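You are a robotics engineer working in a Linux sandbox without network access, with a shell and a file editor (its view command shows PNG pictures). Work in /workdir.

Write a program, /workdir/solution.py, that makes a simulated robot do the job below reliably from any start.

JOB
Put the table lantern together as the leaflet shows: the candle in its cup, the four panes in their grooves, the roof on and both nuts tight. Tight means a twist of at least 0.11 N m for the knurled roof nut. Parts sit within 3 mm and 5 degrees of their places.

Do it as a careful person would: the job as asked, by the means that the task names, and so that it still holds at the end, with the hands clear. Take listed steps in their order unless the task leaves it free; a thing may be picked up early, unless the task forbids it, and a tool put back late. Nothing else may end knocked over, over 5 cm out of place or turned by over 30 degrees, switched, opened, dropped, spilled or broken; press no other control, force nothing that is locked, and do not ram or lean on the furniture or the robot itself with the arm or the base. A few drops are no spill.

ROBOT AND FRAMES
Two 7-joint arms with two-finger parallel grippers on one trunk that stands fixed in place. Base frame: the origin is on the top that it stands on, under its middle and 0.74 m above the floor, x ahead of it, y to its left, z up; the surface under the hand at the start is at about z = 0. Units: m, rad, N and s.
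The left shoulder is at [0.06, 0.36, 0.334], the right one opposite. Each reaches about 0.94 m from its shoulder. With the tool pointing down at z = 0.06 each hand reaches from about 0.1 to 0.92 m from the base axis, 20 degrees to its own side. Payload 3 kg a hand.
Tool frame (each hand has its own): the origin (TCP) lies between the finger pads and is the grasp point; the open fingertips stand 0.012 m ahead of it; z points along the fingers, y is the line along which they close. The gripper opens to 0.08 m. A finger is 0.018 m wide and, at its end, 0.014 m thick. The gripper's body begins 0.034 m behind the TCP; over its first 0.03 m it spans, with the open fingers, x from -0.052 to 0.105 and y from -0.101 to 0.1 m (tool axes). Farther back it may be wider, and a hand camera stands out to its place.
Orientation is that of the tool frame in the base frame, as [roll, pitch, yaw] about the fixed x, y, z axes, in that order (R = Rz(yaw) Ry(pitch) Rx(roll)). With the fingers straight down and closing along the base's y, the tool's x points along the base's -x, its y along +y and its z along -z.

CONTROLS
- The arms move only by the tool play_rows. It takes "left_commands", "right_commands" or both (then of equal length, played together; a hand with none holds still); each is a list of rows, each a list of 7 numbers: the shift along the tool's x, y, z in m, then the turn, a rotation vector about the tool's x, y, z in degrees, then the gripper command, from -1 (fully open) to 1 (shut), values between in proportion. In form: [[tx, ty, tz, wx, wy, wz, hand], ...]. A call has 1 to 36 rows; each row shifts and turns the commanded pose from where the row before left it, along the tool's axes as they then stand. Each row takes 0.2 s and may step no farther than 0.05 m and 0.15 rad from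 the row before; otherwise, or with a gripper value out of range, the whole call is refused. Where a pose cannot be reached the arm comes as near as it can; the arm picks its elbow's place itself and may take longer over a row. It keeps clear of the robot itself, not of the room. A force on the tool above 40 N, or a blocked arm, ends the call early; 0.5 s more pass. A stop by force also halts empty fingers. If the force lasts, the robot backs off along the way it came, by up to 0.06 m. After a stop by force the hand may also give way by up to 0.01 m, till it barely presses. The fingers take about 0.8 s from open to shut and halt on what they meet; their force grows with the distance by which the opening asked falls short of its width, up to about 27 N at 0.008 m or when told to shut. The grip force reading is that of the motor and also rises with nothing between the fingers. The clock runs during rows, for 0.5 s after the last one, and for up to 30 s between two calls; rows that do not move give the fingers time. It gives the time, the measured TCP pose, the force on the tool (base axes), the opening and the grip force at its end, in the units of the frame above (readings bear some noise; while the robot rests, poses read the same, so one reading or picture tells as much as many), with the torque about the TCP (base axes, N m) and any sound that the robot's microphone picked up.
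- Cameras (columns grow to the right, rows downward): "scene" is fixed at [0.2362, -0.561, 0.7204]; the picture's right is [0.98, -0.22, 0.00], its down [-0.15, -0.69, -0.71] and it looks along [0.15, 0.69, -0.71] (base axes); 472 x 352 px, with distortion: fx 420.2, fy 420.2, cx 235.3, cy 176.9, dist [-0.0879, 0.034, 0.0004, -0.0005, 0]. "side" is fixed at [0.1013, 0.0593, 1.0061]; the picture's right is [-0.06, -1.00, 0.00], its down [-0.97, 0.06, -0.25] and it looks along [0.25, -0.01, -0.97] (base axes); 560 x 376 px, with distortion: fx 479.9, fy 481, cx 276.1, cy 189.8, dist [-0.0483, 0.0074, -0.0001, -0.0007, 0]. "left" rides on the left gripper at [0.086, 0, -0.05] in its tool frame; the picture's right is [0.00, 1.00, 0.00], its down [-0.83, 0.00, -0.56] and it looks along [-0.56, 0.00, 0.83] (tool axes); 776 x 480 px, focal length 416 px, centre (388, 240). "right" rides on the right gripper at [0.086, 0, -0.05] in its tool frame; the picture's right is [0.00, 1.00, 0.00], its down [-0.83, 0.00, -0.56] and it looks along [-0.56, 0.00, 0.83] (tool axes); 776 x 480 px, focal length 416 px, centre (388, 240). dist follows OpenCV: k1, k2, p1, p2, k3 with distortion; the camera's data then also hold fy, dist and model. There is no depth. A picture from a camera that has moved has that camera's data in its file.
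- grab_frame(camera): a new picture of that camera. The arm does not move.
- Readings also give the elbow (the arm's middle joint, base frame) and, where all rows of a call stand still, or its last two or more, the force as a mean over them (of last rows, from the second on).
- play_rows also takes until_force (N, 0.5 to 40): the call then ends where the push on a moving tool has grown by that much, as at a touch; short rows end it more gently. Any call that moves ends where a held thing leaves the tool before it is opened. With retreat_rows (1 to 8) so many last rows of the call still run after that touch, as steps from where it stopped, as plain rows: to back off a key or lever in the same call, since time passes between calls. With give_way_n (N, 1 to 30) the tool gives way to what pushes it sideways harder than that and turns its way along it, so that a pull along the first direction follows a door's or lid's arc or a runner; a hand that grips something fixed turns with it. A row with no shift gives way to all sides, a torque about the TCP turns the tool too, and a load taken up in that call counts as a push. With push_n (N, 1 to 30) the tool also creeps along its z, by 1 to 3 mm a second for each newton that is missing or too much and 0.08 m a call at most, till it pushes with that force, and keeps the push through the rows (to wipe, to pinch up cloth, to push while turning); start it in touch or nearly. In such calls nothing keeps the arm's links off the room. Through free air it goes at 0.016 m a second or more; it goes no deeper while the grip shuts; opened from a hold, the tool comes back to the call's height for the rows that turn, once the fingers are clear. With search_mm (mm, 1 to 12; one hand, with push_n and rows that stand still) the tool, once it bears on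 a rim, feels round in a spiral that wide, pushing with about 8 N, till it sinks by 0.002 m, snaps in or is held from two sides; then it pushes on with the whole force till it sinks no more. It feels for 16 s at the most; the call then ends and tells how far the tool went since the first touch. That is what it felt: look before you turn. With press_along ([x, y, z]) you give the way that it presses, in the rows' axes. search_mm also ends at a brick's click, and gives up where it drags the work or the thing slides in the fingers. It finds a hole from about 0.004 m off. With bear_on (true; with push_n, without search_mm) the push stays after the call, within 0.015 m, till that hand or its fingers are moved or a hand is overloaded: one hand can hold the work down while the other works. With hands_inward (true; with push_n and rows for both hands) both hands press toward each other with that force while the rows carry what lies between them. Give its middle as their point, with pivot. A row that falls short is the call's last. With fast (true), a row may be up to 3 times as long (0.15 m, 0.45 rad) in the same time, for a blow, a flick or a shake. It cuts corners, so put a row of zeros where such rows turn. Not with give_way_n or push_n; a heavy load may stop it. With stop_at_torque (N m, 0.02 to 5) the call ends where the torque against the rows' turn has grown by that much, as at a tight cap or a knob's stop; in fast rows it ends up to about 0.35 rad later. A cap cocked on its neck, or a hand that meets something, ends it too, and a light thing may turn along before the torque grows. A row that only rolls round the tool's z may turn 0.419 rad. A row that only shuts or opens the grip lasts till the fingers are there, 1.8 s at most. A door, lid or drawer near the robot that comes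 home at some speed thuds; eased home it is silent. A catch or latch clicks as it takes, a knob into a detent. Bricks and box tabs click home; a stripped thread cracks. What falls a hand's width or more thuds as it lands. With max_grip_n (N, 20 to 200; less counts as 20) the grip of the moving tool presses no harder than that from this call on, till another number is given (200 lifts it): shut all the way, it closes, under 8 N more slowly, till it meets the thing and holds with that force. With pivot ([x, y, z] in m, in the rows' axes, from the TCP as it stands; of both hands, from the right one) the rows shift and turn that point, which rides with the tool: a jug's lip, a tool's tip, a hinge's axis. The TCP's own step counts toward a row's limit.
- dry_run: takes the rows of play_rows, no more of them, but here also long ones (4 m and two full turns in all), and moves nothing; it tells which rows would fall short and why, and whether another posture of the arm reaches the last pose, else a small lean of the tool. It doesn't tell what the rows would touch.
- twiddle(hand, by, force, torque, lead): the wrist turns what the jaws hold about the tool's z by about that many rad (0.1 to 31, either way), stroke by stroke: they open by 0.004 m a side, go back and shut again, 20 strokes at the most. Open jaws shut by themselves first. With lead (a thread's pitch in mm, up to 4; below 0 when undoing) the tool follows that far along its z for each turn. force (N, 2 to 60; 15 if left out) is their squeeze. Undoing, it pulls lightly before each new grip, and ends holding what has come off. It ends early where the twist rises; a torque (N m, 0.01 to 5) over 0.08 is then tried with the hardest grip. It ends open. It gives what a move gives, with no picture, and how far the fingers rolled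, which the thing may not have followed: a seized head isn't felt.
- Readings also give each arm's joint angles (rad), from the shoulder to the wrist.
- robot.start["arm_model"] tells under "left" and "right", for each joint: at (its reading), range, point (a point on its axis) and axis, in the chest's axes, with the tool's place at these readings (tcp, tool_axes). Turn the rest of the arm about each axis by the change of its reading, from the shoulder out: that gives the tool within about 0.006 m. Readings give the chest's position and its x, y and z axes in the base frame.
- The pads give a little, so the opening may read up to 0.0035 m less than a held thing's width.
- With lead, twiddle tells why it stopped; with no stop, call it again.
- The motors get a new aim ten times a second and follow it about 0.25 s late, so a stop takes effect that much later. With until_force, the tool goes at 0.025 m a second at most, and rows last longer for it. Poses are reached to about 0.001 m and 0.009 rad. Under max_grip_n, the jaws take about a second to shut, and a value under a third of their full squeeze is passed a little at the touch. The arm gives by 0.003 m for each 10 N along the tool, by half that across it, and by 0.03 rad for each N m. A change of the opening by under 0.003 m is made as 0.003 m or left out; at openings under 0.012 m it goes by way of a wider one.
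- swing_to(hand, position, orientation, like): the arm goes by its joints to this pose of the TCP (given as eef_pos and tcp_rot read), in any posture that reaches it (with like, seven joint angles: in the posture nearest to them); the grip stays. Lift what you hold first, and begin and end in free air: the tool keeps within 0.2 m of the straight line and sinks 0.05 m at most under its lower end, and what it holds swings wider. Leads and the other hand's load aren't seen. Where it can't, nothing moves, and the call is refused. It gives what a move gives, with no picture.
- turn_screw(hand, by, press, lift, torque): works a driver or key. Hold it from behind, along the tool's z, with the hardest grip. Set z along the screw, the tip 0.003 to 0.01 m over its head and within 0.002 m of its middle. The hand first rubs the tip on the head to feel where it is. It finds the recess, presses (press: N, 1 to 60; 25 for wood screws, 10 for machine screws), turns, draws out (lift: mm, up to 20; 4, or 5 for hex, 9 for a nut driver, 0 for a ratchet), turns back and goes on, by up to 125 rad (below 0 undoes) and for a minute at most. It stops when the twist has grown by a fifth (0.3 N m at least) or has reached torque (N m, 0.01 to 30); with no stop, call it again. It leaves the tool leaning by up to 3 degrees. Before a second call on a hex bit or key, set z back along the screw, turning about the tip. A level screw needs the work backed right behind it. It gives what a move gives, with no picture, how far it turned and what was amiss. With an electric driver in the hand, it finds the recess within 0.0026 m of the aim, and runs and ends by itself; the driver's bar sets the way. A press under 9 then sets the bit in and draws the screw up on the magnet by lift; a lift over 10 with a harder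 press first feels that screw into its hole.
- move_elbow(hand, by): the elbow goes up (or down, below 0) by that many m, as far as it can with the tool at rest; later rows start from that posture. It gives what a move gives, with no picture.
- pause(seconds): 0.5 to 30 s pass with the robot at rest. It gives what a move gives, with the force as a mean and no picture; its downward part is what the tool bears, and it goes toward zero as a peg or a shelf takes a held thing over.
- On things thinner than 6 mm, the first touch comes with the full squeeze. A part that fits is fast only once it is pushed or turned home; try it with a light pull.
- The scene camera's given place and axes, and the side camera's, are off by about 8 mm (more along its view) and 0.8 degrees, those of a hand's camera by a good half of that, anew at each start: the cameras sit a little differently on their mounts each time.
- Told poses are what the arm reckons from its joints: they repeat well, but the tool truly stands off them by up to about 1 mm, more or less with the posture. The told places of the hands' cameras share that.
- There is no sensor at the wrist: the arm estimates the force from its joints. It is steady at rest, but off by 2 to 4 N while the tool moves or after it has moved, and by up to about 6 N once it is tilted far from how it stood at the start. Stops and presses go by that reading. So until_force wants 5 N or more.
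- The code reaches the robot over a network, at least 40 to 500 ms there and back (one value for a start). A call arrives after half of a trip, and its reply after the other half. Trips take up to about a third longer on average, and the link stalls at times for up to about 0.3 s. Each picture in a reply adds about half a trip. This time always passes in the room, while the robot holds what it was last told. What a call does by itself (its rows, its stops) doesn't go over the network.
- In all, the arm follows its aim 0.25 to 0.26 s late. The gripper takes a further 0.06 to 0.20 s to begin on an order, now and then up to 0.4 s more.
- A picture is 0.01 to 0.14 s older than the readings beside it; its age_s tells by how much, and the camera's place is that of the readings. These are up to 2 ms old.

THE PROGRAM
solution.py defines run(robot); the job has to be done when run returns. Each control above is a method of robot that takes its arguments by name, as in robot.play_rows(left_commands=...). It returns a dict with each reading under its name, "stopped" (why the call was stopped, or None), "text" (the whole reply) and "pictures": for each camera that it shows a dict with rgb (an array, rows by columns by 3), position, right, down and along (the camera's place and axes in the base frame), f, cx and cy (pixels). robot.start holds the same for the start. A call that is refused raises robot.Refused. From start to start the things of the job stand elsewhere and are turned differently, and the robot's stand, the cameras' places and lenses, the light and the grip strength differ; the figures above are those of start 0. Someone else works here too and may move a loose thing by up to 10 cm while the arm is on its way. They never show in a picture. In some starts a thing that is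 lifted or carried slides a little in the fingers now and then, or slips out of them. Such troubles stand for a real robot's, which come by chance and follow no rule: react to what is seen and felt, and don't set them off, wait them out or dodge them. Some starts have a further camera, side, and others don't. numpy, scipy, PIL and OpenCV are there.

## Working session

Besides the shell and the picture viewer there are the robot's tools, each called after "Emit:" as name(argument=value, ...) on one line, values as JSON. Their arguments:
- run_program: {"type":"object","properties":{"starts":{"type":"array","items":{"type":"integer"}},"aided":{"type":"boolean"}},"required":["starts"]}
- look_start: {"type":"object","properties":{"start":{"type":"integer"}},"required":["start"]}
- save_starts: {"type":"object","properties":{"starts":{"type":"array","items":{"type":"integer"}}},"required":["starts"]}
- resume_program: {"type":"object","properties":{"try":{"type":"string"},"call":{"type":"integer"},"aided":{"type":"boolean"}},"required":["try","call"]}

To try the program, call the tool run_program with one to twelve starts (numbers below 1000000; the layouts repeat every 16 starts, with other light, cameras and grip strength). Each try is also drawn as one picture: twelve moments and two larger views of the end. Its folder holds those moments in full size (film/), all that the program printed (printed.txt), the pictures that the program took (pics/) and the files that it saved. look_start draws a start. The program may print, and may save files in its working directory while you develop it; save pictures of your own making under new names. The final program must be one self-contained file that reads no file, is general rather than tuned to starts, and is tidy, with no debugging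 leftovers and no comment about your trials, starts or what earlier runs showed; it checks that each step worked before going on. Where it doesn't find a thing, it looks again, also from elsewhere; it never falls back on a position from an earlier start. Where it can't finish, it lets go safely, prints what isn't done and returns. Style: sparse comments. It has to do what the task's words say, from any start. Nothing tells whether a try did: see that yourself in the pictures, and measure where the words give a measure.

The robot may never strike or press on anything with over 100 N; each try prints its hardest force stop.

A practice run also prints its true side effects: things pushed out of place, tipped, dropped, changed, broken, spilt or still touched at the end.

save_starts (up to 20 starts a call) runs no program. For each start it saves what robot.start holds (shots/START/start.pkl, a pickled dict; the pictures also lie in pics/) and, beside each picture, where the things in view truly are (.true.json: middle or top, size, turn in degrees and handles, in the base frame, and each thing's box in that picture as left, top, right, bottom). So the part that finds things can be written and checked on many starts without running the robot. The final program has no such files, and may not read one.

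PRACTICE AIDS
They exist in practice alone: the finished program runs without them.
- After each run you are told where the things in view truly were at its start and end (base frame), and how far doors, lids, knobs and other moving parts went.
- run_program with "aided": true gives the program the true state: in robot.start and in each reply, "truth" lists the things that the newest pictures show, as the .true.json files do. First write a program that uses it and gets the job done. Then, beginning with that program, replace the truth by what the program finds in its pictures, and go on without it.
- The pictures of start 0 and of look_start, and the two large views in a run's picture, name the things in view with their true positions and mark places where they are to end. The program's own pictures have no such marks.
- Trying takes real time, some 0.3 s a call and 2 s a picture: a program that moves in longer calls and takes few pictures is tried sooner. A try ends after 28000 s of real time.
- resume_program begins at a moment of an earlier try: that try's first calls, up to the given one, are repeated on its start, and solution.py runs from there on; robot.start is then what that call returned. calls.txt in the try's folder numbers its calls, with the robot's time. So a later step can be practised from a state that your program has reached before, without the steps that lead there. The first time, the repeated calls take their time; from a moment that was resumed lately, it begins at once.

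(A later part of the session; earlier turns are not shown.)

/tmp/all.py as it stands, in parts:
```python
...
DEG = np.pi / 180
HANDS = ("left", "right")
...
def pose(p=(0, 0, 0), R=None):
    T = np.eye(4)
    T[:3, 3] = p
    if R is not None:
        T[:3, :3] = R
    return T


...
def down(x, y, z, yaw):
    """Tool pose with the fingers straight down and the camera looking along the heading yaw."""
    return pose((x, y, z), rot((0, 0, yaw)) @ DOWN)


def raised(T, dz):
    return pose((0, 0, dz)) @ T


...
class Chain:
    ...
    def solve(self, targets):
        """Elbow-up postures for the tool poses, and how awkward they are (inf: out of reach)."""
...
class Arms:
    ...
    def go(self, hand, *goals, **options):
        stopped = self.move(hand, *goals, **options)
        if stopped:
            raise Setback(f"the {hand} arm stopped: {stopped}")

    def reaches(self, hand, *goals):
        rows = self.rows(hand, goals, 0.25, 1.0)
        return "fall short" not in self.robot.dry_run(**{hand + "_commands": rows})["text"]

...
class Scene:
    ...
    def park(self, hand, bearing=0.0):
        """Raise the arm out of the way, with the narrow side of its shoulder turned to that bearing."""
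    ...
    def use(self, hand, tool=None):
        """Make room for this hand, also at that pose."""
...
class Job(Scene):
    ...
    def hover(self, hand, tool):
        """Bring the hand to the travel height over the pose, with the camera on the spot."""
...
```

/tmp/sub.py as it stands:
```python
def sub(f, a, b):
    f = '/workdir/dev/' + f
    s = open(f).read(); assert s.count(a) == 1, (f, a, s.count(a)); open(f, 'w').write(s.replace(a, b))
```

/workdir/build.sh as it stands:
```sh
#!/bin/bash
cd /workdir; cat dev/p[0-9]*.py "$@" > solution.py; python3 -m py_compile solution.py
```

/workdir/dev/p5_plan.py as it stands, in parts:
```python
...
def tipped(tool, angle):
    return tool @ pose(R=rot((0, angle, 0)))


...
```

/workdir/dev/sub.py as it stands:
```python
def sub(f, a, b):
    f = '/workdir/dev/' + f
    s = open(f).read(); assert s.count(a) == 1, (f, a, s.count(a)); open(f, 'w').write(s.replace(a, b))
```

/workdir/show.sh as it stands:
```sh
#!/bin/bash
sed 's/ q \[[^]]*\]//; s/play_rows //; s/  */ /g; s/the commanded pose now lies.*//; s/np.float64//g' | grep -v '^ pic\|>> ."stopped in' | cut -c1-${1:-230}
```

View /workdir/runs/047_start80/film.png

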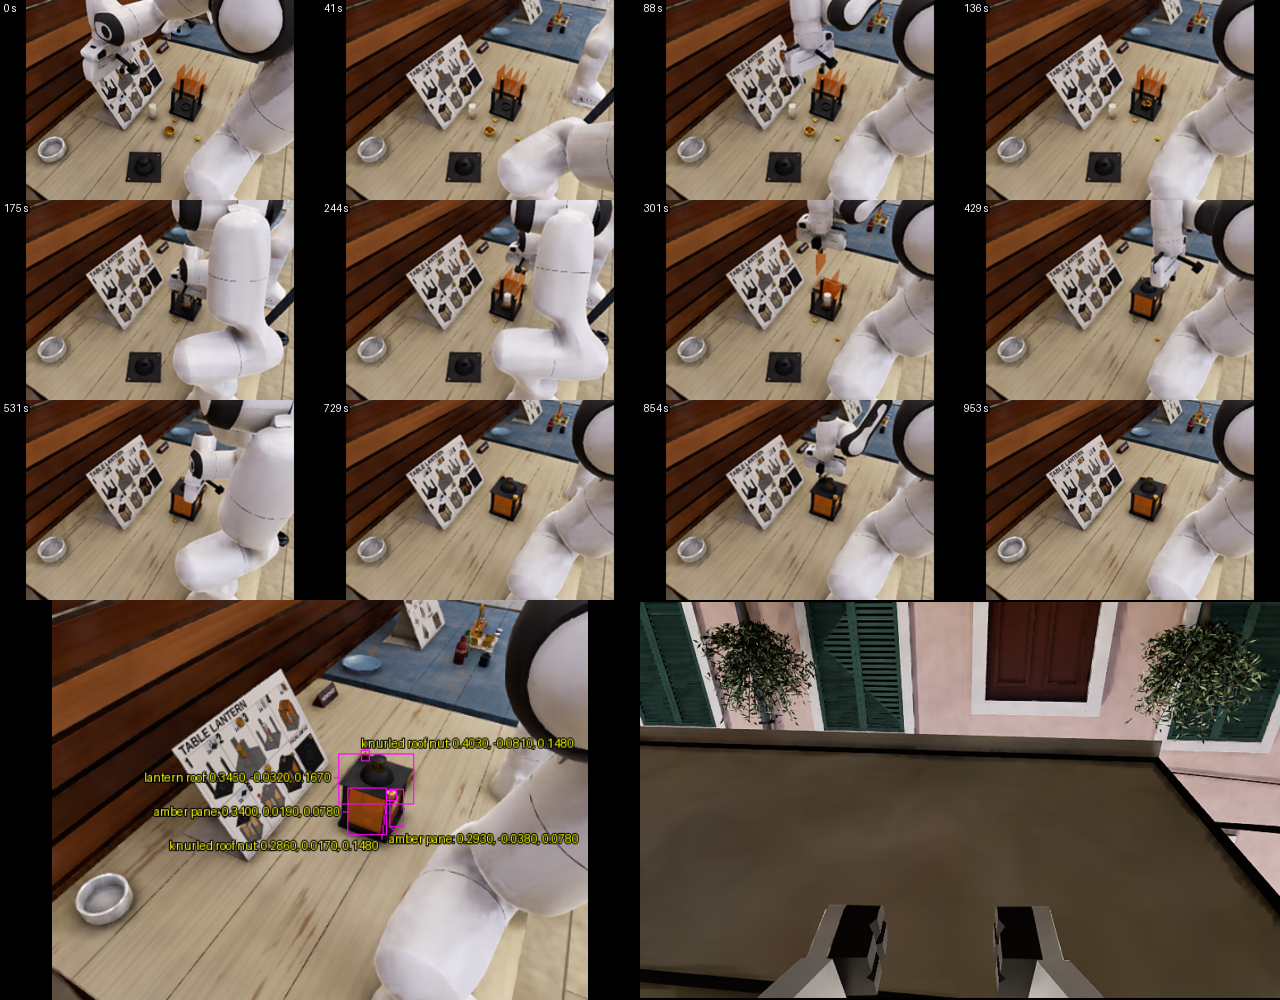

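Emit:
run_program(starts=[136,153,96,97,98,99,100,101,102,103,106,107])

```text
start 136: the program ran to its end; ended at 934 s after 546 calls; force stops 0; side effects: none; picture: runs/048_start136/film.png
truly, at the start (base frame, m): candle cup middle [0.393, 0.065, 0.013], turned 112.0 degrees; lantern candle middle [0.383, 0.187, 0.039], turned 58.0 degrees; amber pane middle [0.205, -0.307, 0.065], turned -106.0 degrees; amber pane middle [0.243, -0.318, 0.065], turned -106.0 degrees; amber pane middle [0.282, -0.329, 0.065], turned -106.0 degrees; amber pane middle [0.324, -0.341, 0.065], turned -106.0 degrees; lantern roof middle [0.259, 0.128, 0.029], turned -83.0 degrees; knurled roof nut middle [0.099, 0.107, 0.007], turned -94.0 degrees; knurled roof nut middle [0.238, 0.319, 0.007], turned -159.0 degrees; leaflet middle [0.656, -0.01, 0.133], turned -98.0 degrees; pane rack middle [0.264, -0.324, 0.013], turned -106.0 degrees; ashtray middle [0.68, 0.435, 0.018], turned -85.0 degrees; lantern frame middle [0.336, -0.098, 0.076], turned -85.0 degrees; reserved sign middle [0.769, -0.561, 0.025], turned -85.0 degrees
truly, at the end (base frame, m): candle cup middle [0.336, -0.098, 0.031], turned -98.0 degrees; lantern candle middle [0.336, -0.098, 0.061], turned 8.0 degrees; amber pane middle [0.341, -0.15, 0.078], turned 5.0 degrees; amber pane middle [0.331, -0.046, 0.078], turned -175.0 degrees; amber pane middle [0.388, -0.094, 0.078], turned -85.0 degrees; amber pane middle [0.284, -0.103, 0.078], turned -85.0 degrees; lantern roof middle [0.337, -0.099, 0.167], turned 95.0 degrees; knurled roof nut middle [0.394, -0.147, 0.148], turned -22.0 degrees; knurled roof nut middle [0.277, -0.049, 0.148], turned -14.0 degrees
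the roof rests otherwise than expected
The lantern is assembled.

start 153: the program ran to its end; ended at 1146 s after 599 calls; force stops 0; side effects: none; picture: runs/048_start153/film.png
truly, at the start (base frame, m): candle cup middle [0.488, 0.061, 0.013], turned 53.0 degrees; lantern candle middle [0.216, -0.005, 0.039], turned 106.0 degrees; amber pane middle [0.217, -0.204, 0.065], turned -119.0 degrees; amber pane middle [0.252, -0.223, 0.065], turned -119.0 degrees; amber pane middle [0.287, -0.242, 0.065], turned -119.0 degrees; amber pane middle [0.325, -0.264, 0.065], turned -119.0 degrees; lantern roof middle [0.388, 0.283, 0.029], turned -1.0 degrees; knurled roof nut middle [0.193, 0.133, 0.007], turned -38.0 degrees; knurled roof nut middle [0.237, 0.336, 0.007], turned -27.0 degrees; leaflet middle [0.663, 0.133, 0.133], turned -78.0 degrees; lantern frame middle [0.341, 0.012, 0.076], turned -83.0 degrees; pane rack middle [0.271, -0.234, 0.013], turned -119.0 degrees
truly, at the end (base frame, m): candle cup middle [0.341, 0.012, 0.031], turned -150.0 degrees; lantern candle middle [0.341, 0.012, 0.061], turned 103.0 degrees; amber pane middle [0.347, -0.04, 0.078], turned 7.0 degrees; amber pane middle [0.393, 0.018, 0.078], turned -83.0 degrees; amber pane middle [0.335, 0.063, 0.078], turned -173.0 degrees; amber pane middle [0.29, 0.005, 0.078], turned -83.0 degrees; lantern roof middle [0.342, 0.011, 0.167], turned 97.0 degrees; knurled roof nut middle [0.281, 0.059, 0.148], turned 109.0 degrees; knurled roof nut middle [0.401, -0.036, 0.148], turned -75.0 degrees
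the pane has slid in the fingers
the roof rests otherwise than expected
the left arm stopped: stopped in row 8 (left hand): the held thing left the tool; the commanded pose is now the measured one
the right arm stopped: stopped in row 4 (right hand): the held thing left the tool; the commanded pose is now the measured one
The lantern is assembled.

start 96: the program ran to its end; ended at 891 s after 469 calls; force stops 0; side effects: none; picture: runs/048_start96/film.png
truly, at the start (base frame, m): candle cup middle [0.334, 0.145, 0.013], turned -138.0 degrees; lantern candle middle [0.454, 0.104, 0.039], turned 139.0 degrees; amber pane middle [0.341, -0.192, 0.065], turned -88.0 degrees; amber pane middle [0.38, -0.19, 0.065], turned -88.0 degrees; amber pane middle [0.42, -0.188, 0.065], turned -88.0 degrees; amber pane middle [0.464, -0.186, 0.065], turned -88.0 degrees; lantern roof middle [0.329, 0.342, 0.029], turned -148.0 degrees; knurled roof nut middle [0.212, 0.108, 0.007], turned -120.0 degrees; knurled roof nut middle [0.351, 0.067, 0.007], turned 14.0 degrees; pane rack middle [0.402, -0.189, 0.013], turned -88.0 degrees; leaflet middle [0.631, 0.049, 0.133], turned -84.0 degrees; ashtray middle [0.687, 0.502, 0.018], turned -85.0 degrees; lantern frame middle [0.345, -0.032, 0.076], turned -85.0 degrees
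truly, at the end (base frame, m): candle cup middle [0.345, -0.033, 0.031], turned 89.0 degrees; lantern candle middle [0.345, -0.033, 0.061], turned 44.0 degrees; amber pane middle [0.35, -0.084, 0.078], turned 5.0 degrees; amber pane middle [0.341, 0.019, 0.078], turned 5.0 degrees; amber pane middle [0.396, -0.027, 0.078], turned -85.0 degrees; amber pane middle [0.293, -0.037, 0.078], turned -85.0 degrees; lantern roof middle [0.345, -0.033, 0.167], turned -85.0 degrees; knurled roof nut middle [0.122, 0.3, 0.01], turned -131.0 degrees; knurled roof nut middle [0.404, -0.081, 0.148], turned -108.0 degrees
the right arm stopped: stopped in row 9 (right hand): the held thing left the tool; the commanded pose is now the measured one
the nut isn't where it was
the nut rests otherwise than expected
the right arm doesn't reach the nut this way
the left arm doesn't reach the nut this way
the right arm doesn't reach the nut this way
the left arm doesn't reach the nut this way
the nut rests otherwise than expected
the nut rests otherwise than expected
the nut rests otherwise than expected
the right arm stopped: fell short
the right arm stopped: fell short
the right arm stopped: fell short
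the right arm stopped: fell short
the right arm stopped: fell short
Giving up: the right arm stopped: fell short.
Not done: nut (1 of 2).

start 97: the program ran to its end; ended at 1108 s after 557 calls; force stops 0; side effects: none; picture: runs/048_start97/film.png
truly, at the start (base frame, m): candle cup middle [0.298, 0.099, 0.013], turned 33.0 degrees; lantern candle middle [0.09, -0.139, 0.039], turned 46.0 degrees; amber pane middle [0.242, -0.338, 0.065], turned -104.0 degrees; amber pane middle [0.281, -0.348, 0.065], turned -104.0 degrees; amber pane middle [0.32, -0.358, 0.065], turned -104.0 degrees; amber pane middle [0.362, -0.369, 0.065], turned -104.0 degrees; lantern roof middle [0.118, 0.176, 0.029], turned 113.0 degrees; knurled roof nut middle [0.41, 0.243, 0.007], turned -173.0 degrees; knurled roof nut middle [0.226, -0.229, 0.007], turned -59.0 degrees; leaflet middle [0.648, -0.131, 0.133], turned -69.0 degrees; pane rack middle [0.302, -0.353, 0.013], turned -104.0 degrees; lantern frame middle [0.335, -0.163, 0.076], turned -86.0 degrees; reserved sign middle [0.76, -0.634, 0.025], turned -86.0 degrees
truly, at the end (base frame, m): candle cup middle [0.336, -0.163, 0.031], turned 77.0 degrees; lantern candle middle [0.336, -0.163, 0.061], turned -10.0 degrees; amber pane middle [0.34, -0.215, 0.078], turned -176.0 degrees; amber pane middle [0.332, -0.111, 0.078], turned 4.0 degrees; amber pane middle [0.284, -0.166, 0.078], turned -86.0 degrees; amber pane middle [0.387, -0.16, 0.078], turned -86.0 degrees; lantern roof middle [0.336, -0.163, 0.167], turned 94.0 degrees; knurled roof nut middle [0.393, -0.213, 0.148], turned -119.0 degrees; knurled roof nut middle [0.278, -0.113, 0.148], turned -119.0 degrees
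the roof rests otherwise than expected
The lantern is assembled.

start 98: the program ran to its end; ended at 1096 s after 539 calls; force stops 0; side effects: none; picture: runs/048_start98/film.png
truly, at the start (base frame, m): candle cup middle [0.388, -0.184, 0.013], turned 62.0 degrees; lantern candle middle [0.215, 0.141, 0.039], turned 120.0 degrees; amber pane middle [0.203, -0.315, 0.065], turned -105.0 degrees; amber pane middle [0.242, -0.326, 0.065], turned -105.0 degrees; amber pane middle [0.281, -0.337, 0.065], turned -105.0 degrees; amber pane middle [0.323, -0.348, 0.065], turned -105.0 degrees; lantern roof middle [0.392, 0.211, 0.029], turned -129.0 degrees; knurled roof nut middle [0.14, 0.009, 0.007], turned -73.0 degrees; knurled roof nut middle [0.088, -0.016, 0.007], turned -19.0 degrees; leaflet middle [0.633, -0.094, 0.133], turned -88.0 degrees; pane rack middle [0.263, -0.332, 0.013], turned -105.0 degrees; lantern frame middle [0.308, -0.074, 0.076], turned -85.0 degrees
truly, at the end (base frame, m): candle cup middle [0.308, -0.073, 0.031], turned 101.0 degrees; lantern candle middle [0.308, -0.073, 0.061], turned -125.0 degrees; amber pane middle [0.304, -0.022, 0.078], turned 5.0 degrees; amber pane middle [0.312, -0.125, 0.078], turned 5.0 degrees; amber pane middle [0.36, -0.069, 0.078], turned -85.0 degrees; amber pane middle [0.256, -0.077, 0.078], turned -85.0 degrees; lantern roof middle [0.309, -0.074, 0.167], turned -85.0 degrees; knurled roof nut middle [0.25, -0.024, 0.148], turned -2.0 degrees; knurled roof nut middle [0.366, -0.123, 0.148], turned -19.0 degrees
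The lantern is assembled.

start 99: the program ran to its end; ended at 938 s after 547 calls; force stops 0; side effects: none; picture: runs/048_start99/film.png
truly, at the start (base frame, m): candle cup middle [0.126, -0.213, 0.013], turned -58.0 degrees; lantern candle middle [0.486, -0.224, 0.039], turned 113.0 degrees; amber pane middle [0.314, -0.348, 0.065], turned -104.0 degrees; amber pane middle [0.353, -0.358, 0.065], turned -104.0 degrees; amber pane middle [0.392, -0.367, 0.065], turned -104.0 degrees; amber pane middle [0.434, -0.377, 0.065], turned -104.0 degrees; lantern roof middle [0.333, 0.009, 0.029], turned 24.0 degrees; knurled roof nut middle [0.22, 0.086, 0.007], turned -132.0 degrees; knurled roof nut middle [0.382, 0.206, 0.007], turned -171.0 degrees; leaflet middle [0.664, -0.195, 0.133], turned -99.0 degrees; pane rack middle [0.374, -0.363, 0.013], turned -104.0 degrees; lantern frame middle [0.306, -0.175, 0.076], turned -96.0 degrees
truly, at the end (base frame, m): candle cup middle [0.306, -0.175, 0.031], turned -59.0 degrees; lantern candle middle [0.306, -0.174, 0.061], turned 167.0 degrees; amber pane middle [0.3, -0.227, 0.078], turned -6.0 degrees; amber pane middle [0.254, -0.17, 0.078], turned -96.0 degrees; amber pane middle [0.311, -0.123, 0.078], turned 174.0 degrees; amber pane middle [0.358, -0.18, 0.078], turned -96.0 degrees; lantern roof middle [0.305, -0.176, 0.167], turned 84.0 degrees; knurled roof nut middle [0.354, -0.234, 0.148], turned 58.0 degrees; knurled roof nut middle [0.258, -0.116, 0.148], turned 132.0 degrees
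The lantern is assembled.

start 100: the program ran to its end; ended at 953 s after 558 calls; force stops 0; side effects: none; picture: runs/048_start100/film.png
truly, at the start (base frame, m): candle cup middle [0.207, -0.309, 0.013], turned 100.0 degrees; lantern candle middle [0.181, -0.023, 0.039], turned 131.0 degrees; amber pane middle [0.358, -0.367, 0.065], turned -88.0 degrees; amber pane middle [0.398, -0.365, 0.065], turned -88.0 degrees; amber pane middle [0.438, -0.364, 0.065], turned -88.0 degrees; amber pane middle [0.481, -0.362, 0.065], turned -88.0 degrees; lantern roof middle [0.451, -0.025, 0.029], turned -59.0 degrees; knurled roof nut middle [0.261, -0.069, 0.007], turned 10.0 degrees; knurled roof nut middle [0.34, 0.092, 0.007], turned 79.0 degrees; leaflet middle [0.69, -0.189, 0.133], turned -98.0 degrees; pane rack middle [0.419, -0.365, 0.013], turned -88.0 degrees; lantern frame middle [0.325, -0.188, 0.076], turned -95.0 degrees
truly, at the end (base frame, m): candle cup middle [0.326, -0.188, 0.031], turned -106.0 degrees; lantern candle middle [0.326, -0.188, 0.061], turned -134.0 degrees; amber pane middle [0.273, -0.183, 0.078], turned 85.0 degrees; amber pane middle [0.321, -0.24, 0.078], turned -5.0 degrees; amber pane middle [0.33, -0.136, 0.078], turned 175.0 degrees; amber pane middle [0.377, -0.193, 0.078], turned 85.0 degrees; lantern roof middle [0.326, -0.189, 0.167], turned -95.0 degrees; knurled roof nut middle [0.276, -0.13, 0.148], turned -15.0 degrees; knurled roof nut middle [0.374, -0.247, 0.148], turned 29.0 degrees
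the roof rests otherwise than expected
The lantern is assembled.

start 101: the program ran to its end; ended at 1187 s after 786 calls; force stops 0; side effects: none; picture: runs/048_start101/film.png
truly, at the start (base frame, m): candle cup middle [0.138, 0.074, 0.013], turned 56.0 degrees; lantern candle middle [0.495, 0.037, 0.039], turned -14.0 degrees; amber pane middle [0.145, -0.146, 0.065], turned -101.0 degrees; amber pane middle [0.184, -0.154, 0.065], turned -101.0 degrees; amber pane middle [0.223, -0.161, 0.065], turned -101.0 degrees; amber pane middle [0.266, -0.169, 0.065], turned -101.0 degrees; lantern roof middle [0.464, 0.203, 0.029], turned 2.0 degrees; knurled roof nut middle [0.154, 0.133, 0.007], turned -108.0 degrees; knurled roof nut middle [0.247, 0.32, 0.007], turned 19.0 degrees; leaflet middle [0.697, 0.07, 0.133], turned -90.0 degrees; lantern frame middle [0.331, 0.055, 0.076], turned -90.0 degrees; ashtray middle [0.724, 0.552, 0.018], turned -90.0 degrees
truly, at the end (base frame, m): candle cup middle [0.33, 0.055, 0.031], turned -25.0 degrees; lantern candle middle [0.329, 0.055, 0.061], turned 146.0 degrees; amber pane middle [0.331, 0.107, 0.078], turned 179.0 degrees; amber pane middle [0.33, 0.003, 0.078], turned 179.0 degrees; amber pane middle [0.278, 0.055, 0.078], turned -91.0 degrees; amber pane middle [0.383, 0.055, 0.078], turned -91.0 degrees; lantern roof middle [0.331, 0.055, 0.167], turned 90.0 degrees; knurled roof nut middle [0.384, 0.001, 0.148], turned -37.0 degrees; knurled roof nut middle [0.277, 0.11, 0.148], turned 157.0 degrees
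the cup isn't under the hand
the cup rests otherwise than expected
the right arm doesn't reach the cup this way
the right arm doesn't reach the cup this way
the left arm doesn't reach the cup this way
the left arm doesn't reach the cup this way
The lantern is assembled.

start 102: the program ran to its end; ended at 935 s after 548 calls; force stops 0; side effects: none; picture: runs/048_start102/film.png
truly, at the start (base frame, m): candle cup middle [0.189, -0.193, 0.013], turned 85.0 degrees; lantern candle middle [0.23, 0.161, 0.039], turned 171.0 degrees; amber pane middle [0.416, -0.368, 0.065], turned -58.0 degrees; amber pane middle [0.45, -0.348, 0.065], turned -58.0 degrees; amber pane middle [0.484, -0.327, 0.065], turned -58.0 degrees; amber pane middle [0.521, -0.304, 0.065], turned -58.0 degrees; lantern roof middle [0.431, 0.028, 0.029], turned 117.0 degrees; knurled roof nut middle [0.289, 0.204, 0.007], turned -83.0 degrees; knurled roof nut middle [0.394, 0.232, 0.007], turned 175.0 degrees; leaflet middle [0.667, -0.075, 0.133], turned -80.0 degrees; pane rack middle [0.469, -0.336, 0.013], turned -58.0 degrees; lantern frame middle [0.337, -0.165, 0.076], turned -83.0 degrees
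truly, at the end (base frame, m): candle cup middle [0.338, -0.165, 0.031], turned 2.0 degrees; lantern candle middle [0.338, -0.165, 0.061], turned 118.0 degrees; amber pane middle [0.285, -0.171, 0.078], turned 97.0 degrees; amber pane middle [0.331, -0.113, 0.078], turned 7.0 degrees; amber pane middle [0.388, -0.159, 0.078], turned -83.0 degrees; amber pane middle [0.344, -0.216, 0.078], turned 7.0 degrees; lantern roof middle [0.336, -0.165, 0.167], turned 97.0 degrees; knurled roof nut middle [0.397, -0.212, 0.148], turned 138.0 degrees; knurled roof nut middle [0.277, -0.118, 0.148], turned 24.0 degrees
the roof rests otherwise than expected
The lantern is assembled.

start 103: the program ran to its end; ended at 1028 s after 711 calls; force stops 0; side effects: none; picture: runs/048_start103/film.png
truly, at the start (base frame, m): candle cup middle [0.109, -0.003, 0.013], turned -60.0 degrees; lantern candle middle [0.097, 0.2, 0.039], turned 174.0 degrees; amber pane middle [0.309, -0.211, 0.065], turned -83.0 degrees; amber pane middle [0.349, -0.206, 0.065], turned -83.0 degrees; amber pane middle [0.388, -0.2, 0.065], turned -83.0 degrees; amber pane middle [0.432, -0.195, 0.065], turned -83.0 degrees; lantern roof middle [0.322, 0.176, 0.029], turned -72.0 degrees; knurled roof nut middle [0.396, -0.03, 0.007], turned -31.0 degrees; knurled roof nut middle [0.164, 0.169, 0.007], turned -152.0 degrees; leaflet middle [0.617, -0.051, 0.133], turned -81.0 degrees; pane rack middle [0.37, -0.203, 0.013], turned -83.0 degrees; reserved sign middle [0.726, -0.524, 0.025], turned -84.0 degrees; lantern frame middle [0.289, -0.065, 0.076], turned -84.0 degrees
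truly, at the end (base frame, m): candle cup middle [0.289, -0.064, 0.031], turned 35.0 degrees; lantern candle middle [0.288, -0.064, 0.061], turned 29.0 degrees; amber pane middle [0.284, -0.013, 0.078], turned 5.0 degrees; amber pane middle [0.293, -0.117, 0.078], turned 5.0 degrees; amber pane middle [0.341, -0.06, 0.078], turned -85.0 degrees; amber pane middle [0.237, -0.07, 0.078], turned -85.0 degrees; lantern roof middle [0.289, -0.065, 0.167], turned -84.0 degrees; knurled roof nut middle [0.348, -0.113, 0.148], turned -90.0 degrees; knurled roof nut middle [0.23, -0.016, 0.148], turned -175.0 degrees
the right arm doesn't reach the candle this way
the left arm doesn't reach the candle this way
the left arm stopped: fell short
the left arm doesn't reach the candle this way
the roof rests otherwise than expected
The lantern is assembled.

start 106: the program ran to its end; ended at 966 s after 555 calls; force stops 0; side effects: none; picture: runs/048_start106/film.png
truly, at the start (base frame, m): candle cup middle [0.109, 0.015, 0.013], turned -33.0 degrees; lantern candle middle [0.144, -0.227, 0.039], turned 35.0 degrees; amber pane middle [0.235, -0.297, 0.065], turned -109.0 degrees; amber pane middle [0.273, -0.31, 0.065], turned -109.0 degrees; amber pane middle [0.31, -0.323, 0.065], turned -109.0 degrees; amber pane middle [0.351, -0.337, 0.065], turned -109.0 degrees; lantern roof middle [0.273, 0.13, 0.029], turned -88.0 degrees; knurled roof nut middle [0.366, -0.035, 0.007], turned -56.0 degrees; knurled roof nut middle [0.17, -0.062, 0.007], turned -162.0 degrees; leaflet middle [0.562, -0.054, 0.133], turned -103.0 degrees; lantern frame middle [0.264, -0.128, 0.076], turned -88.0 degrees; reserved sign middle [0.672, -0.613, 0.025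], turned -88.0 degrees; pane rack middle [0.293, -0.317, 0.013], turned -109.0 degrees
truly, at the end (base frame, m): candle cup middle [0.264, -0.127, 0.031], turned 108.0 degrees; lantern candle middle [0.265, -0.126, 0.061], turned 32.0 degrees; amber pane middle [0.262, -0.075, 0.078], turned -178.0 degrees; amber pane middle [0.266, -0.179, 0.078], turned 2.0 degrees; amber pane middle [0.316, -0.125, 0.078], turned -88.0 degrees; amber pane middle [0.212, -0.129, 0.078], turned -88.0 degrees; lantern roof middle [0.263, -0.126, 0.167], turned -88.0 degrees; knurled roof nut middle [0.208, -0.075, 0.148], turned -28.0 degrees; knurled roof nut middle [0.32, -0.179, 0.148], turned 14.0 degrees
the left arm stopped: fell short
the roof rests otherwise than expected
The lantern is assembled.

start 107: the program ran to its end; ended at 922 s after 570 calls; force stops 0; side effects: none; picture: runs/048_start107/film.png
truly, at the start (base frame, m): candle cup middle [0.454, -0.128, 0.013], turned -65.0 degrees; lantern candle middle [0.382, 0.01, 0.039], turned -87.0 degrees; amber pane middle [0.359, -0.377, 0.065], turned -34.0 degrees; amber pane middle [0.381, -0.343, 0.065], turned -34.0 degrees; amber pane middle [0.404, -0.31, 0.065], turned -34.0 degrees; amber pane middle [0.428, -0.274, 0.065], turned -34.0 degrees; lantern roof middle [0.211, 0.228, 0.029], turned -168.0 degrees; knurled roof nut middle [-0.006, 0.078, 0.007], turned -55.0 degrees; knurled roof nut middle [0.162, 0.055, 0.007], turned -36.0 degrees; leaflet middle [0.589, 0.055, 0.133], turned -55.0 degrees; pane rack middle [0.393, -0.325, 0.013], turned -34.0 degrees
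truly, at the end (base frame, m): candle cup middle [0.299, -0.104, 0.031], turned -80.0 degrees; lantern candle middle [0.3, -0.104, 0.061], turned -172.0 degrees; amber pane middle [0.333, -0.144, 0.078], turned 40.0 degrees; amber pane middle [0.259, -0.138, 0.078], turned 130.0 degrees; amber pane middle [0.265, -0.065, 0.078], turned 40.0 degrees; amber pane middle [0.338, -0.07, 0.078], turned 130.0 degrees; lantern roof middle [0.299, -0.104, 0.167], turned 130.0 degrees; knurled roof nut middle [0.222, -0.098, 0.148], turned -31.0 degrees; knurled roof nut middle [0.375, -0.11, 0.148], turned -92.0 degrees
the left arm stopped: fell short
the left arm stopped: fell short
The lantern is assembled.
```

```bash
cd /workdir && python3 dev/sum.py runs/048_start96 runs/048_start153 | cut -c1-260; sh dev/slips.sh runs/048_*; cat dev/slips.sh
```

```text
== runs/048_start96
 cal 0.92 cal 0.96 lea rac roo can cup nut nut
cup r 2.14 f135 L0: n(0.5,-1.1;0.88) nf(0.2,-0.3;0.83) sh(0.2,0.0,-0.4) v0.7
candle l 1.15 f10 L0: n(-0.6,-0.5;0.8) nf(0.0,0.0;0.79) sh(0.5,0.0,-0.6) v1.0
pane l 0.57 f-87 L0: n(0.3,-0.7;0.95) nf(0.5,0.1;0.97) sh(0.1,-0.7,-0.6) v0.94
pane l 0.77 f-88 L0: n(0.3,-0.7;0.94) nf(-0.2,0.3;0.93) sh(0.8,-0.2,0.0) v0.87
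pane r 1.42 f92 L0: n(-0.3,-0.6;0.98) nf(-0.1,-0.4;0.89) sh(0.3,0.5,-0.1) v0.93
pane r 0.87 f92 L0: n(0.0,-0.4;1.0) nf(0.6,-0.2;0.73) sh(0.4,0.1,0.0) v0.98
roof r 0.54 f77 L0: n(-0.2,-0.6;0.56) nf(0.0,0.0;0.0) sh(0.4,-0.6,0.2) v1.0
nut r 1.99 f0 L0: n(-0.6,-0.3;0.94) <SETBACK the right arm stopped: stopped in row 9 (right hand): the held thing left the tool; the commanded pose is now the measured one>
nut r 1.99 f0 L0: tr-nut0.0 <SETBACK the nut isn't where it was>
nut r 7.22 f-115 L25: n(0.0,-0.3;0.93) nf(-0.9,0.1;0.89) sh(0.1,-0.3,0.9) v1.0 n(-1.0,0.1;0.98) tw25(0.22,0.8) nut
nut r 16.16 f120 L20: tr-nut0.6 tr-nut0.6 <SETBACK the nut rests otherwise than expected>
nut r 23.56 f-60 L-45: tr-nut0.6 tr-nut0.67x <SETBACK the right arm doesn't reach the nut this way>
nut l 25.84 f-53 L-45: tr-nut0.67 tr-nut0.67x <SETBACK the left arm doesn't reach the nut this way>
nut r 26.11 f-49 L-45: tr-nut0.6 tr-nut0.67x <SETBACK the right arm doesn't reach the nut this way>
nut l 30.98 f-52 L-45: tr-nut0.67 tr-nut0.67x <SETBACK the left arm doesn't reach the nut this way>
nut r 31.2 f-49 L-45: tr-nut0.6 tr-nut0.6 tr-nut0.67 <SETBACK the nut rests otherwise than expected>
nut l 28.24 f-91 L-45: tr-nut0.67 <SETBACK the nut rests otherwise than expected>
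nut l 31.17 f-53 L-45: tr-nut0.67 <SETBACK the nut rests otherwise than expected>
nut r 30.77 f-119 L-45: <SETBACK the right arm stopped: fell short>
nut r 32.47 f-119 L-45: <SETBACK the right arm stopped: fell short>
nut r 34.97 f-119 L-45: <SETBACK the right arm stopped: fell short>
nut r 37.47 f-119 L-45: <SETBACK the right arm stopped: fell short>
nut r 39.97 f-119 L-45: <SETBACK the right arm stopped: fell short> <GAVE UP the right arm stopped: fell short>
== runs/048_start153
 cal 0.93 cal 0.96 lea rac roo can cup nut nut
cup r 1.78 f30 L0: n(-0.2,-0.3;0.96) nf(0.1,-0.3;0.6) sh(0.8,0.3,0.1) v0.72
candle r 0.48 f10 L0: n(-0.5,-0.4;0.63) nf(-0.1,-0.1;0.85) sh(-0.2,1.0,-0.7) v1.0
pane l 1.35 f-119 L0: n(-0.2,-0.8;0.96) nf(-0.5,-0.1;1.0) sh(0.8,-0.9,-0.6) v0.97
pane l 0.55 f-119 L0: n(-0.3,-0.3;1.0) SLID[1.29 0. -21.62] [0. -0.56 -0.] sh(0.3,-0.3,-0.4) <SETBACK the pane has slid in the fingers>
pane l 0.55 f-119 L0: n(0.1,-0.1;1.0) nf(-0.1,0.2;0.98) sh(0.1,-0.9,-0.6) v0.97
pane l 0.55 f-119 L0: n(-0.1,-0.6;0.96) nf(-0.1,0.1;0.87) sh(0.1,-1.3,-0.4) v0.92
pane l 0.6 f-119 L0: n(-0.3,-0.3;0.95) nf(0.5,0.1;0.88) sh(0.1,-0.2,-0.2) v1.0
roof l 0.53 f49 L0: <SETBACK the roof rests otherwise than expected>
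roof l 0.55 f49 L0: n(-0.3,-1.1;0.63) <SETBACK the left arm stopped: stopped in row 8 (left hand): the held thing left the tool; the commanded pose is now the measured one>
roof l 0.56 f49 L0: n(-0.6,-1.0;0.99) SLID[-1.54 -1.24 -0.55] [-0.99 1.32 -3.7] nf(-0.4,-0.5;0.4) sh(0.7,-0.4,0.4) v0.99
nut r 2.37 f-170 L0: n(0.1,-0.4;0.97) <SETBACK the right arm stopped: stopped in row 4 (right hand): the held thing left the tool; the commanded pose is now the measured one>
nut r 1.56 f-170 L0: n(0.1,-0.6;0.97) nf(-1.0,-0.1;1.0) sh(-0.1,-0.3,1.2) v0.89 n(-0.2,-0.9;0.99) tw25(0.27,0.7)
nut r 2.52 f135 L0: n(-0.1,-1.6;0.95) nf(-1.2,0.1;1.0) sh(0.3,-0.2,0.4) v0.92 n(-1.1,0.0;0.88) tw26(0.29,0.7)
048_start153 roof gripped [227 468.3 held [-0.12 0. 47.9 ]
 [228 470.0]  left p [387.4 283.2 78. ] open 0.033 44.3 
 [230 473.2]  left p [387.5 283. 277.7] open 0.0 27.0 
048_start153 nut gripped [272 572.5 held [-0.17 0. 15.5 ]
 [272 572.5]  right p [192.4 132.8 15.5] open 0.0189 43.7 
 [273 574.1]  right p [192.4 132.5 45.5] open 0.0 34.1 
048_start96 nut gripped [228 464.3 held [ 0.02 0. 16. ]
 [229 465.9]  right p [212.5 107.7 46. ] open 0.0187 32.9 
 [231 469.1]  right p [212.2 107.3 290.7] open 0.0 24.4 
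for r in "$@"; do awk -v r=$r '/^plan/{p=$2} /^held/{h=prev; sub(/\] .*/,"",h); hh=$0} /^ +\[.*held thing left/{print r, p, "gripped", h, hh; print "   ", prev; print "   ", $0} /^ +\[/{prev=$0}' $r/debug.txt; done | sed 's/ q \[[^]]*\]//; s/ r \[[^]]*\]//; s/ M \[[^]]*\]//; s/ F \[[^]]*\]//; s/  */ /g; s/stopped.*//; s/play_rows//; s/runs.//' | cut -c1-130
```

```bash
cd /workdir && sh dev/slips.sh runs/03[2-8]_* runs/04[0-8]_* 2>/dev/null | paste - - - | sed 's/held \[[^]]*\]//; s/open [0-9. ]*//g; s/\t/ /g; s/  */ /g' | cut -c1-170; ls -d runs/03[2-8]_* runs/04[0-8]_* | wc -l
```

```text
032_start36 nut gripped [279 550.8 [279 550.8] left p [341. 91.4 15.1] [280 552.2] left p [340.8 91.5 44.8] 
032_start37 cup gripped [92 153.5 [92 153.5] right p [93.5 41.1 25.3] [93 155.5] right p [93.7 40.9 55.5] 
032_start39 pane gripped [194 350.9 [196 353.4] left p [ 311.1 -210.7 142.6] [198 355.5] left p [ 311. -210.2 220.6] 
032_start42 roof gripped [230 374.5 [277 461.0] left p [320.3 119.9 320. ] [278 462.3] left p [319.7 120.2 208.1] 
038_start48 nut gripped [229 469.8 [229 469.8] right p [212.8 106.9 15.3] [230 471.8] right p [212.9 107.2 44.4] 
038_start49 roof gripped [224 385.1 [227 389.3] right p [118.9 176.6 320.1] [228 391.0] swing_to right p [310.8 109.1 321.7] 
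038_start49 roof gripped [246 423.3 [249 427.6] right p [314.3 118.3 320.6] [250 429.6] swing_to right p [347.4 98.4 321.9] 
038_start50 nut gripped [247 429.5 [248 430.9] left p [138.8 8.8 45.7] [250 432.2] left p [139.3 9.4 124.9] 
038_start52 nut gripped [456 732.4 [457 733.8] left p [259.6 -68.1 47.2] [459 735.4] left p [259.3 -68. 160.1] 
038_start52 nut gripped [474 763.5 [475 764.7] left p [217.8 -88.1 46.2] [477 766.6] left p [218.5 -87.8 194.3] 
038_start55 roof gripped [290 467.4 [291 468.9] left p [321.3 176.5 78. ] [293 470.5] left p [321.2 177. 142.5] 
038_start55 roof gripped [323 546.4 [324 547.8] right p [359. 249.7 77.6] [326 550.2] right p [359.6 249.7 258.4] 
038_start55 nut gripped [373 635.1 [376 639.3] right p [164. 168.7 320.4] [377 641.4] swing_to right p [185.7 135.6 324.5] 
038_start57 cup gripped [47 103.9 [47 103.9] right p [488.2 60.8 24.7] [48 105.7] right p [488.4 60.5 54.8] 
040_start75 pane gripped [119 231.7 [121 233.2] right p [ 405.2 -308. 142.4] [124 234.3] right p [ 405.3 -308. 143.2] 
040_start75 nut gripped [245 462.2 [246 463.7] right p [162. 56. 45.9] [248 465.5] right p [161.8 55.6 152.6] 
041_start73 nut gripped [412 681.3 [413 682.5] right p [237.3 336.4 45. ] [415 684.2] right p [236.9 336.4 165.7] 
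041_start73 nut gripped [434 716.6 [438 727.8] swing_to left p [159.9 -23.7 320.2] [440 729.6] left p [160.1 -23.6 320.7] 
041_start84 candle gripped [74 163.0 [75 164.6] left p [179.8 -22.8 90.9] [77 166.6] left p [179.8 -22.6 195. ] 
041_start86 cup gripped [50 109.7 [51 111.2] left p [ 189.1 -192.1 54.7] [53 113.3] left p [ 188.8 -192.2 177.7] 
048_start153 roof gripped [227 468.3 [228 470.0] left p [387.4 283.2 78. ] [230 473.2] left p [387.5 283. 277.7] 
048_start153 nut gripped [272 572.5 [272 572.5] right p [192.4 132.8 15.5] [273 574.1] right p [192.4 132.5 45.5] 
048_start96 nut gripped [228 464.3 [229 465.9] right p [212.5 107.7 46. ] [231 469.1] right p [212.2 107.3 290.7] 
76
```

```bash
cd /workdir && grep -n "plan nut" runs/048_start96/debug.txt | sed -n 4,5p; awk '/^plan nut 16.16/{f=1} f' runs/048_start96/debug.txt | head -40 | ./show.sh | cut -c1-170; awk '/^plan nut 30.77/{f=1} f' runs/048_start96/debug.txt | head -12 | ./show.sh | cut -c1-200
```

```text
556:plan nut 16.16 right [124.1  300.72  18.1 ] 120 20
566:plan nut 23.56 right [123.27 300.09  18.  ] -60 -45
plan nut 16.16 right [124.1 300.72 18.1 ] 120 20
 [399 776.0] swing_to left p [ 364.6 260. 1074.5] r [-31.82 -72.38 -25.83] F [-0.5 -1.2 -0.3] M [0.05, -0.1, 0.12] open 0.0148 0.0 
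swing refused
 [401 780.9] right p [139.2 268.2 336.2] r [-11.41 8.91 110.16] F [1.7 0.1 0.1] M [0.19, 0.21, -0.17] open 0.032 0.2 
 >> ['right hand out of reach, approached as far as the arm can: row 18 (row 18: the arm would meet the other arm; short by 0.014 m and 0.052 rad)']
track nut [117.02 310.91 9.8 ] 121.05 moved [-5.08 6.73 9.8 ] 0.6
track nut [121.85 302.42 -0. ] -0.0 moved [-0.26 -1.76 -0. ] 0.6
SETBACK the nut rests otherwise than expected
plan nut 23.56 right [123.27 300.09 18. ] -60 -45
 [404 785.8] swing_to right p [274.2 38. 320.2] r [ 23.49 40.85 -56.74] F [-0.3 1.2 3.7] M [-0.18, 0.1, 0.0] open 0.032 0.1 
track nut [117.75 306.31 9.8 ] -59.29 moved [ 0.73 -4.6 -0. ] 0.6
track nut [117.53 306.07 9.8 ] -56.21 moved [ 0.51 -4.85 -0. ] 0.67
 [406 788.0] right p [274.1 38.2 320.1] r [ 23.6 40.67 -56.97] F [-0.7 0.7 4. ] M [-0.17, 0.04, -0.13] open 0.0289 0.0 
no reach -53 -45
SETBACK the right arm doesn't reach the nut this way
plan nut 25.84 left [124.98 296.03 18. ] -53 -45
 [409 791.6] swing_to right p [ 321.5 -234.4 740.1] r [ 4.19 -19.31 25.41] F [ 1.4 -0.7 0.8] M [0.11, 0.42, -0.09] open 0.0289 0.0 
 [410 794.1] swing_to right p [ 341.1 -360. 1090.6] r [ 0.01 -79.58 -0.1 ] F [ 1.7 -0.4 -1.2] M [0.06, 0.0, 0.04] open 0.0289 0.1 
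 [411 796.6] swing_to left p [321.8 234.3 739.9] r [ -4.26 -19.17 -25.32] F [ 0. 1.2 -0.1] M [0.1, 0.18, -0.25] open 0.0148 0.1 
 [412 798.9] swing_to left p [304.6 53.4 319.8] r [ 20.95 41.6 -50.54] F [0.3 2.6 3.8] M [-0.31, -0.18, 0.02] open 0.0148 0.0 
track nut [116.84 305.1 9.8 ] -51.47 moved [-0.7 -0.97 -0. ] 0.67
track nut [117.34 305.52 9.8 ] -56.59 moved [-0.19 -0.55 -0. ] 0.67
 [414 801.4] left p [304.8 53.7 320. ] r [ 21.01 41.49 -50.45] F [0. 2.5 3.5] M [-0.29, -0.25, 0.18] open 0.0289 0.0 
no reach -49 -45
SETBACK the left arm doesn't reach the nut this way
plan nut 26.11 right [125.04 295.67 18. ] -49 -45
 [417 805.3] swing_to left p [322.2 233.1 739.6] r [ -4.58 -18.99 -25.72] F [1. 1.8 1. ] M [-0.14, 0.14, -0.21] open 0.0289 0.0 
 [418 808.5] swing_to left p [ 357.9 284.9 1080.7] r [-26.16 -74.79 -21.11] F [0.7 0.2 0.4] M [0.07, 0.05, -0.12] open 0.0289 0.1 
 [419 811.0] swing_to right p [ 321.3 -233.4 739.9] r [ 4.01 -19.23 25.45] F [ 1.7 -0.5 0.7] M [0.21, 0.25, -0.01] open 0.0289 0.0 
 [420 813.6] swing_to right p [323. 68.1 320.3] r [ 19.52 42.27 -46.53] F [0.8 0.9 3.8] M [0.02, 0.1, 0.08] open 0.0289 0.0 
track nut [116.58 305.1 9.8 ] -47.99 moved [-0.25 0. -0. ] 0.6
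track nut [117.26 305.68 9.8 ] -55.9 moved [0.43 0.59 0. ] 0.67
 [422 815.8] right p [323. 68.1 320.3] r [ 19.51 42.14 -46.42] F [0.7 0.9 3.7] M [0.03, 0.11, 0.08] open 0.0289 0.2 
plan nut 30.77 right [119.09 293.2 18. ] -119 -45
 [448 861.3] swing_to left p [320.6 234.2 740.6] r [ -4.37 -19.15 -25.56] F [-0.2 0.8 -0.4] M [-0.02, 0.19, -0.11] open 0.0289 0.1 
 [449 863.8] swing_to left p [ 368.5 221.8 1066.3] r [-38.48 -68.35 -32.37] F [ 0.7 -1.3 0.3] M [0.16, 0.04, -0.04] open 0.0289 0.0 
 [450 866.3] swing_to right p [ 321.5 -233.8 740.1] r [ 4.48 -19.13 25.58] F [ 1.2 -0.1 1.7] M [0.15, 0.2, 0.08] open 0.0289 0.0 
 [451 869.1] swing_to right p [367.3 70.9 577.7] r [ -6.74 -17.96 130.92] F [-0.2 -0.4 1.7] M [0.19, 0.12, -0.03] open 0.0289 0.1 
swing refused
 [453 873.0] right p [151.5 264. 354.2] r [ 12.78 9.15 -133.24] F [1.8 0.5 0.4] M [0.19, 0.28, 0.16] open 0.0289 0.1 
 >> ['right hand out of reach, approached as far as the arm can: row 14 (row 14: the arm would meet the other arm; short by 0.003 m and 0.017 rad)']
SETBACK the right arm stopped: fell short
plan nut 32.47 right [119.09 293.2 18. ] -119 -45
swing refused
```

```bash
cd /workdir && grep -E "^track nut" runs/041_start73/debug.txt | tail -3; cat > dev/t14.py <<'E'
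def run(robot):
    J = Job(robot); arms = J.arms
    for hand in HANDS:
        arms.go(hand, raised(arms.aim[hand], max(0.02, 0.4 - arms.aim[hand][2, 3])))
        J.park(hand)
    for hand in HANDS:
        J.hover(hand, down(0.3, 0.1, 0.3, 0))
        J.use(hand, down(0.122, 0.3, 0.02, 2.4))
        for spot in ((0.125, 0.297), (0.135, 0.287), (0.15, 0.272)):
            ok = []
            for f in range(0, 360, 20):
                for lean in (0, 20, 33, -25):
                    tool = tipped(down(*spot, 0.018, f * DEG), -lean * DEG)
                    if np.isinf(arms.chain[hand].solve(tool)[1][0]): continue
                    back = tool @ pose((0, 0, -0.25))
                    if arms.reaches(hand, pose((0.3, 0.1, 0.32), tool[:3, :3]), back, tool): ok.append((f, round(-np.arcsin(tool[2, 0]) / DEG)))
            print(hand, spot, ok)
E
./build.sh dev/debug.py dev/t14.py
```

```text
track nut [ 175.41 -218.79   -0.  ] 0.0 moved [ 0.04  0.42 -0.  ] 0.91
track nut [ 175.32 -218.8    -0.  ] 0.0 moved [-0.08 -0.01  0.  ] 0.93
track nut [ 175.38 -218.92   -0.  ] 0.0 moved [ 0.06 -0.12  0.  ] 0.93
```

Emit:
run_program(starts=[96], aided=true)

```text
start 96: the program crashed; ended at 12 s after 6 calls; force stops 0; side effects: none; picture: runs/049_start96/film.png
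truly, at the start (base frame, m): candle cup middle [0.334, 0.145, 0.013], turned -138.0 degrees; lantern candle middle [0.454, 0.104, 0.039], turned 139.0 degrees; amber pane middle [0.341, -0.192, 0.065], turned -88.0 degrees; amber pane middle [0.38, -0.19, 0.065], turned -88.0 degrees; amber pane middle [0.42, -0.188, 0.065], turned -88.0 degrees; amber pane middle [0.464, -0.186, 0.065], turned -88.0 degrees; lantern roof middle [0.329, 0.342, 0.029], turned -148.0 degrees; knurled roof nut middle [0.212, 0.108, 0.007], turned -120.0 degrees; knurled roof nut middle [0.351, 0.067, 0.007], turned 14.0 degrees; pane rack middle [0.402, -0.189, 0.013], turned -88.0 degrees; leaflet middle [0.631, 0.049, 0.133], turned -84.0 degrees; ashtray middle [0.687, 0.502, 0.018], turned -85.0 degrees; lantern frame middle [0.345, -0.032, 0.076], turned -85.0 degrees
truly, at the end (base frame, m): candle cup middle [0.334, 0.145, 0.013], turned -138.0 degrees; lantern candle middle [0.454, 0.104, 0.039], turned 139.0 degrees; amber pane middle [0.341, -0.192, 0.065], turned -88.0 degrees; amber pane middle [0.38, -0.19, 0.065], turned -88.0 degrees; amber pane middle [0.42, -0.188, 0.065], turned -88.0 degrees; amber pane middle [0.464, -0.186, 0.065], turned -88.0 degrees; lantern roof middle [0.329, 0.342, 0.029], turned -148.0 degrees; knurled roof nut middle [0.212, 0.108, 0.007], turned -120.0 degrees; knurled roof nut middle [0.351, 0.067, 0.007], turned 14.0 degrees
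Traceback (most recent call last):
  File "solution.py", line 1570, in run
    J.hover(hand, down(0.3, 0.1, 0.3, 0))
    ~~~~~~~^^^^^^^^^^^^^^^^^^^^^^^^^^^^^^
  File "solution.py", line 1154, in hover
    self.rise()
    ~~~~~~~~~^^
  File "solution.py", line 1143, in rise
    tool = self.arms.aim[self.hand]
           ~~~~~~~~~~~~~^^^^^^^^^^^
KeyError: None
```

```bash
cd /workdir/dev && python3 -c "
from sub import sub
sub('p6_job.py','''        self.things = []
        self.frame = self.hand = self.load = None''','''        self.things, self.hand = [], HANDS[0]
        self.frame = self.load = None''')
" && cd .. && ./build.sh dev/debug.py dev/t14.py
```

```text
(no output)
```

Emit:
run_program(starts=[96], aided=true)

```text
start 96: the program ran to its end; ended at 129 s after 294 calls; force stops 0; side effects: none; picture: runs/050_start96/film.png
truly, at the start (base frame, m): candle cup middle [0.334, 0.145, 0.013], turned -138.0 degrees; lantern candle middle [0.454, 0.104, 0.039], turned 139.0 degrees; amber pane middle [0.341, -0.192, 0.065], turned -88.0 degrees; amber pane middle [0.38, -0.19, 0.065], turned -88.0 degrees; amber pane middle [0.42, -0.188, 0.065], turned -88.0 degrees; amber pane middle [0.464, -0.186, 0.065], turned -88.0 degrees; lantern roof middle [0.329, 0.342, 0.029], turned -148.0 degrees; knurled roof nut middle [0.212, 0.108, 0.007], turned -120.0 degrees; knurled roof nut middle [0.351, 0.067, 0.007], turned 14.0 degrees; pane rack middle [0.402, -0.189, 0.013], turned -88.0 degrees; leaflet middle [0.631, 0.049, 0.133], turned -84.0 degrees; ashtray middle [0.687, 0.502, 0.018], turned -85.0 degrees; lantern frame middle [0.345, -0.032, 0.076], turned -85.0 degrees
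truly, at the end (base frame, m): candle cup middle [0.334, 0.145, 0.013], turned -138.0 degrees; lantern candle middle [0.454, 0.104, 0.039], turned 139.0 degrees; amber pane middle [0.341, -0.192, 0.065], turned -88.0 degrees; amber pane middle [0.38, -0.19, 0.065], turned -88.0 degrees; amber pane middle [0.42, -0.188, 0.065], turned -88.0 degrees; amber pane middle [0.464, -0.186, 0.065], turned -88.0 degrees; lantern roof middle [0.329, 0.342, 0.029], turned -148.0 degrees; knurled roof nut middle [0.212, 0.108, 0.007], turned -120.0 degrees; knurled roof nut middle [0.351, 0.067, 0.007], turned 14.0 degrees; lantern frame middle [0.345, -0.032, 0.076], turned -85.0 degrees; leaflet middle [0.631, 0.049, 0.133], turned -84.0 degrees; pane rack middle [0.402, -0.189, 0.013], turned -88.0 degrees
left (0.125, 0.297) []
left (0.135, 0.287) []
left (0.15, 0.272) []
right (0.125, 0.297) []
right (0.135, 0.287) []
right (0.15, 0.272) [(120, 33), (140, 33)]
```

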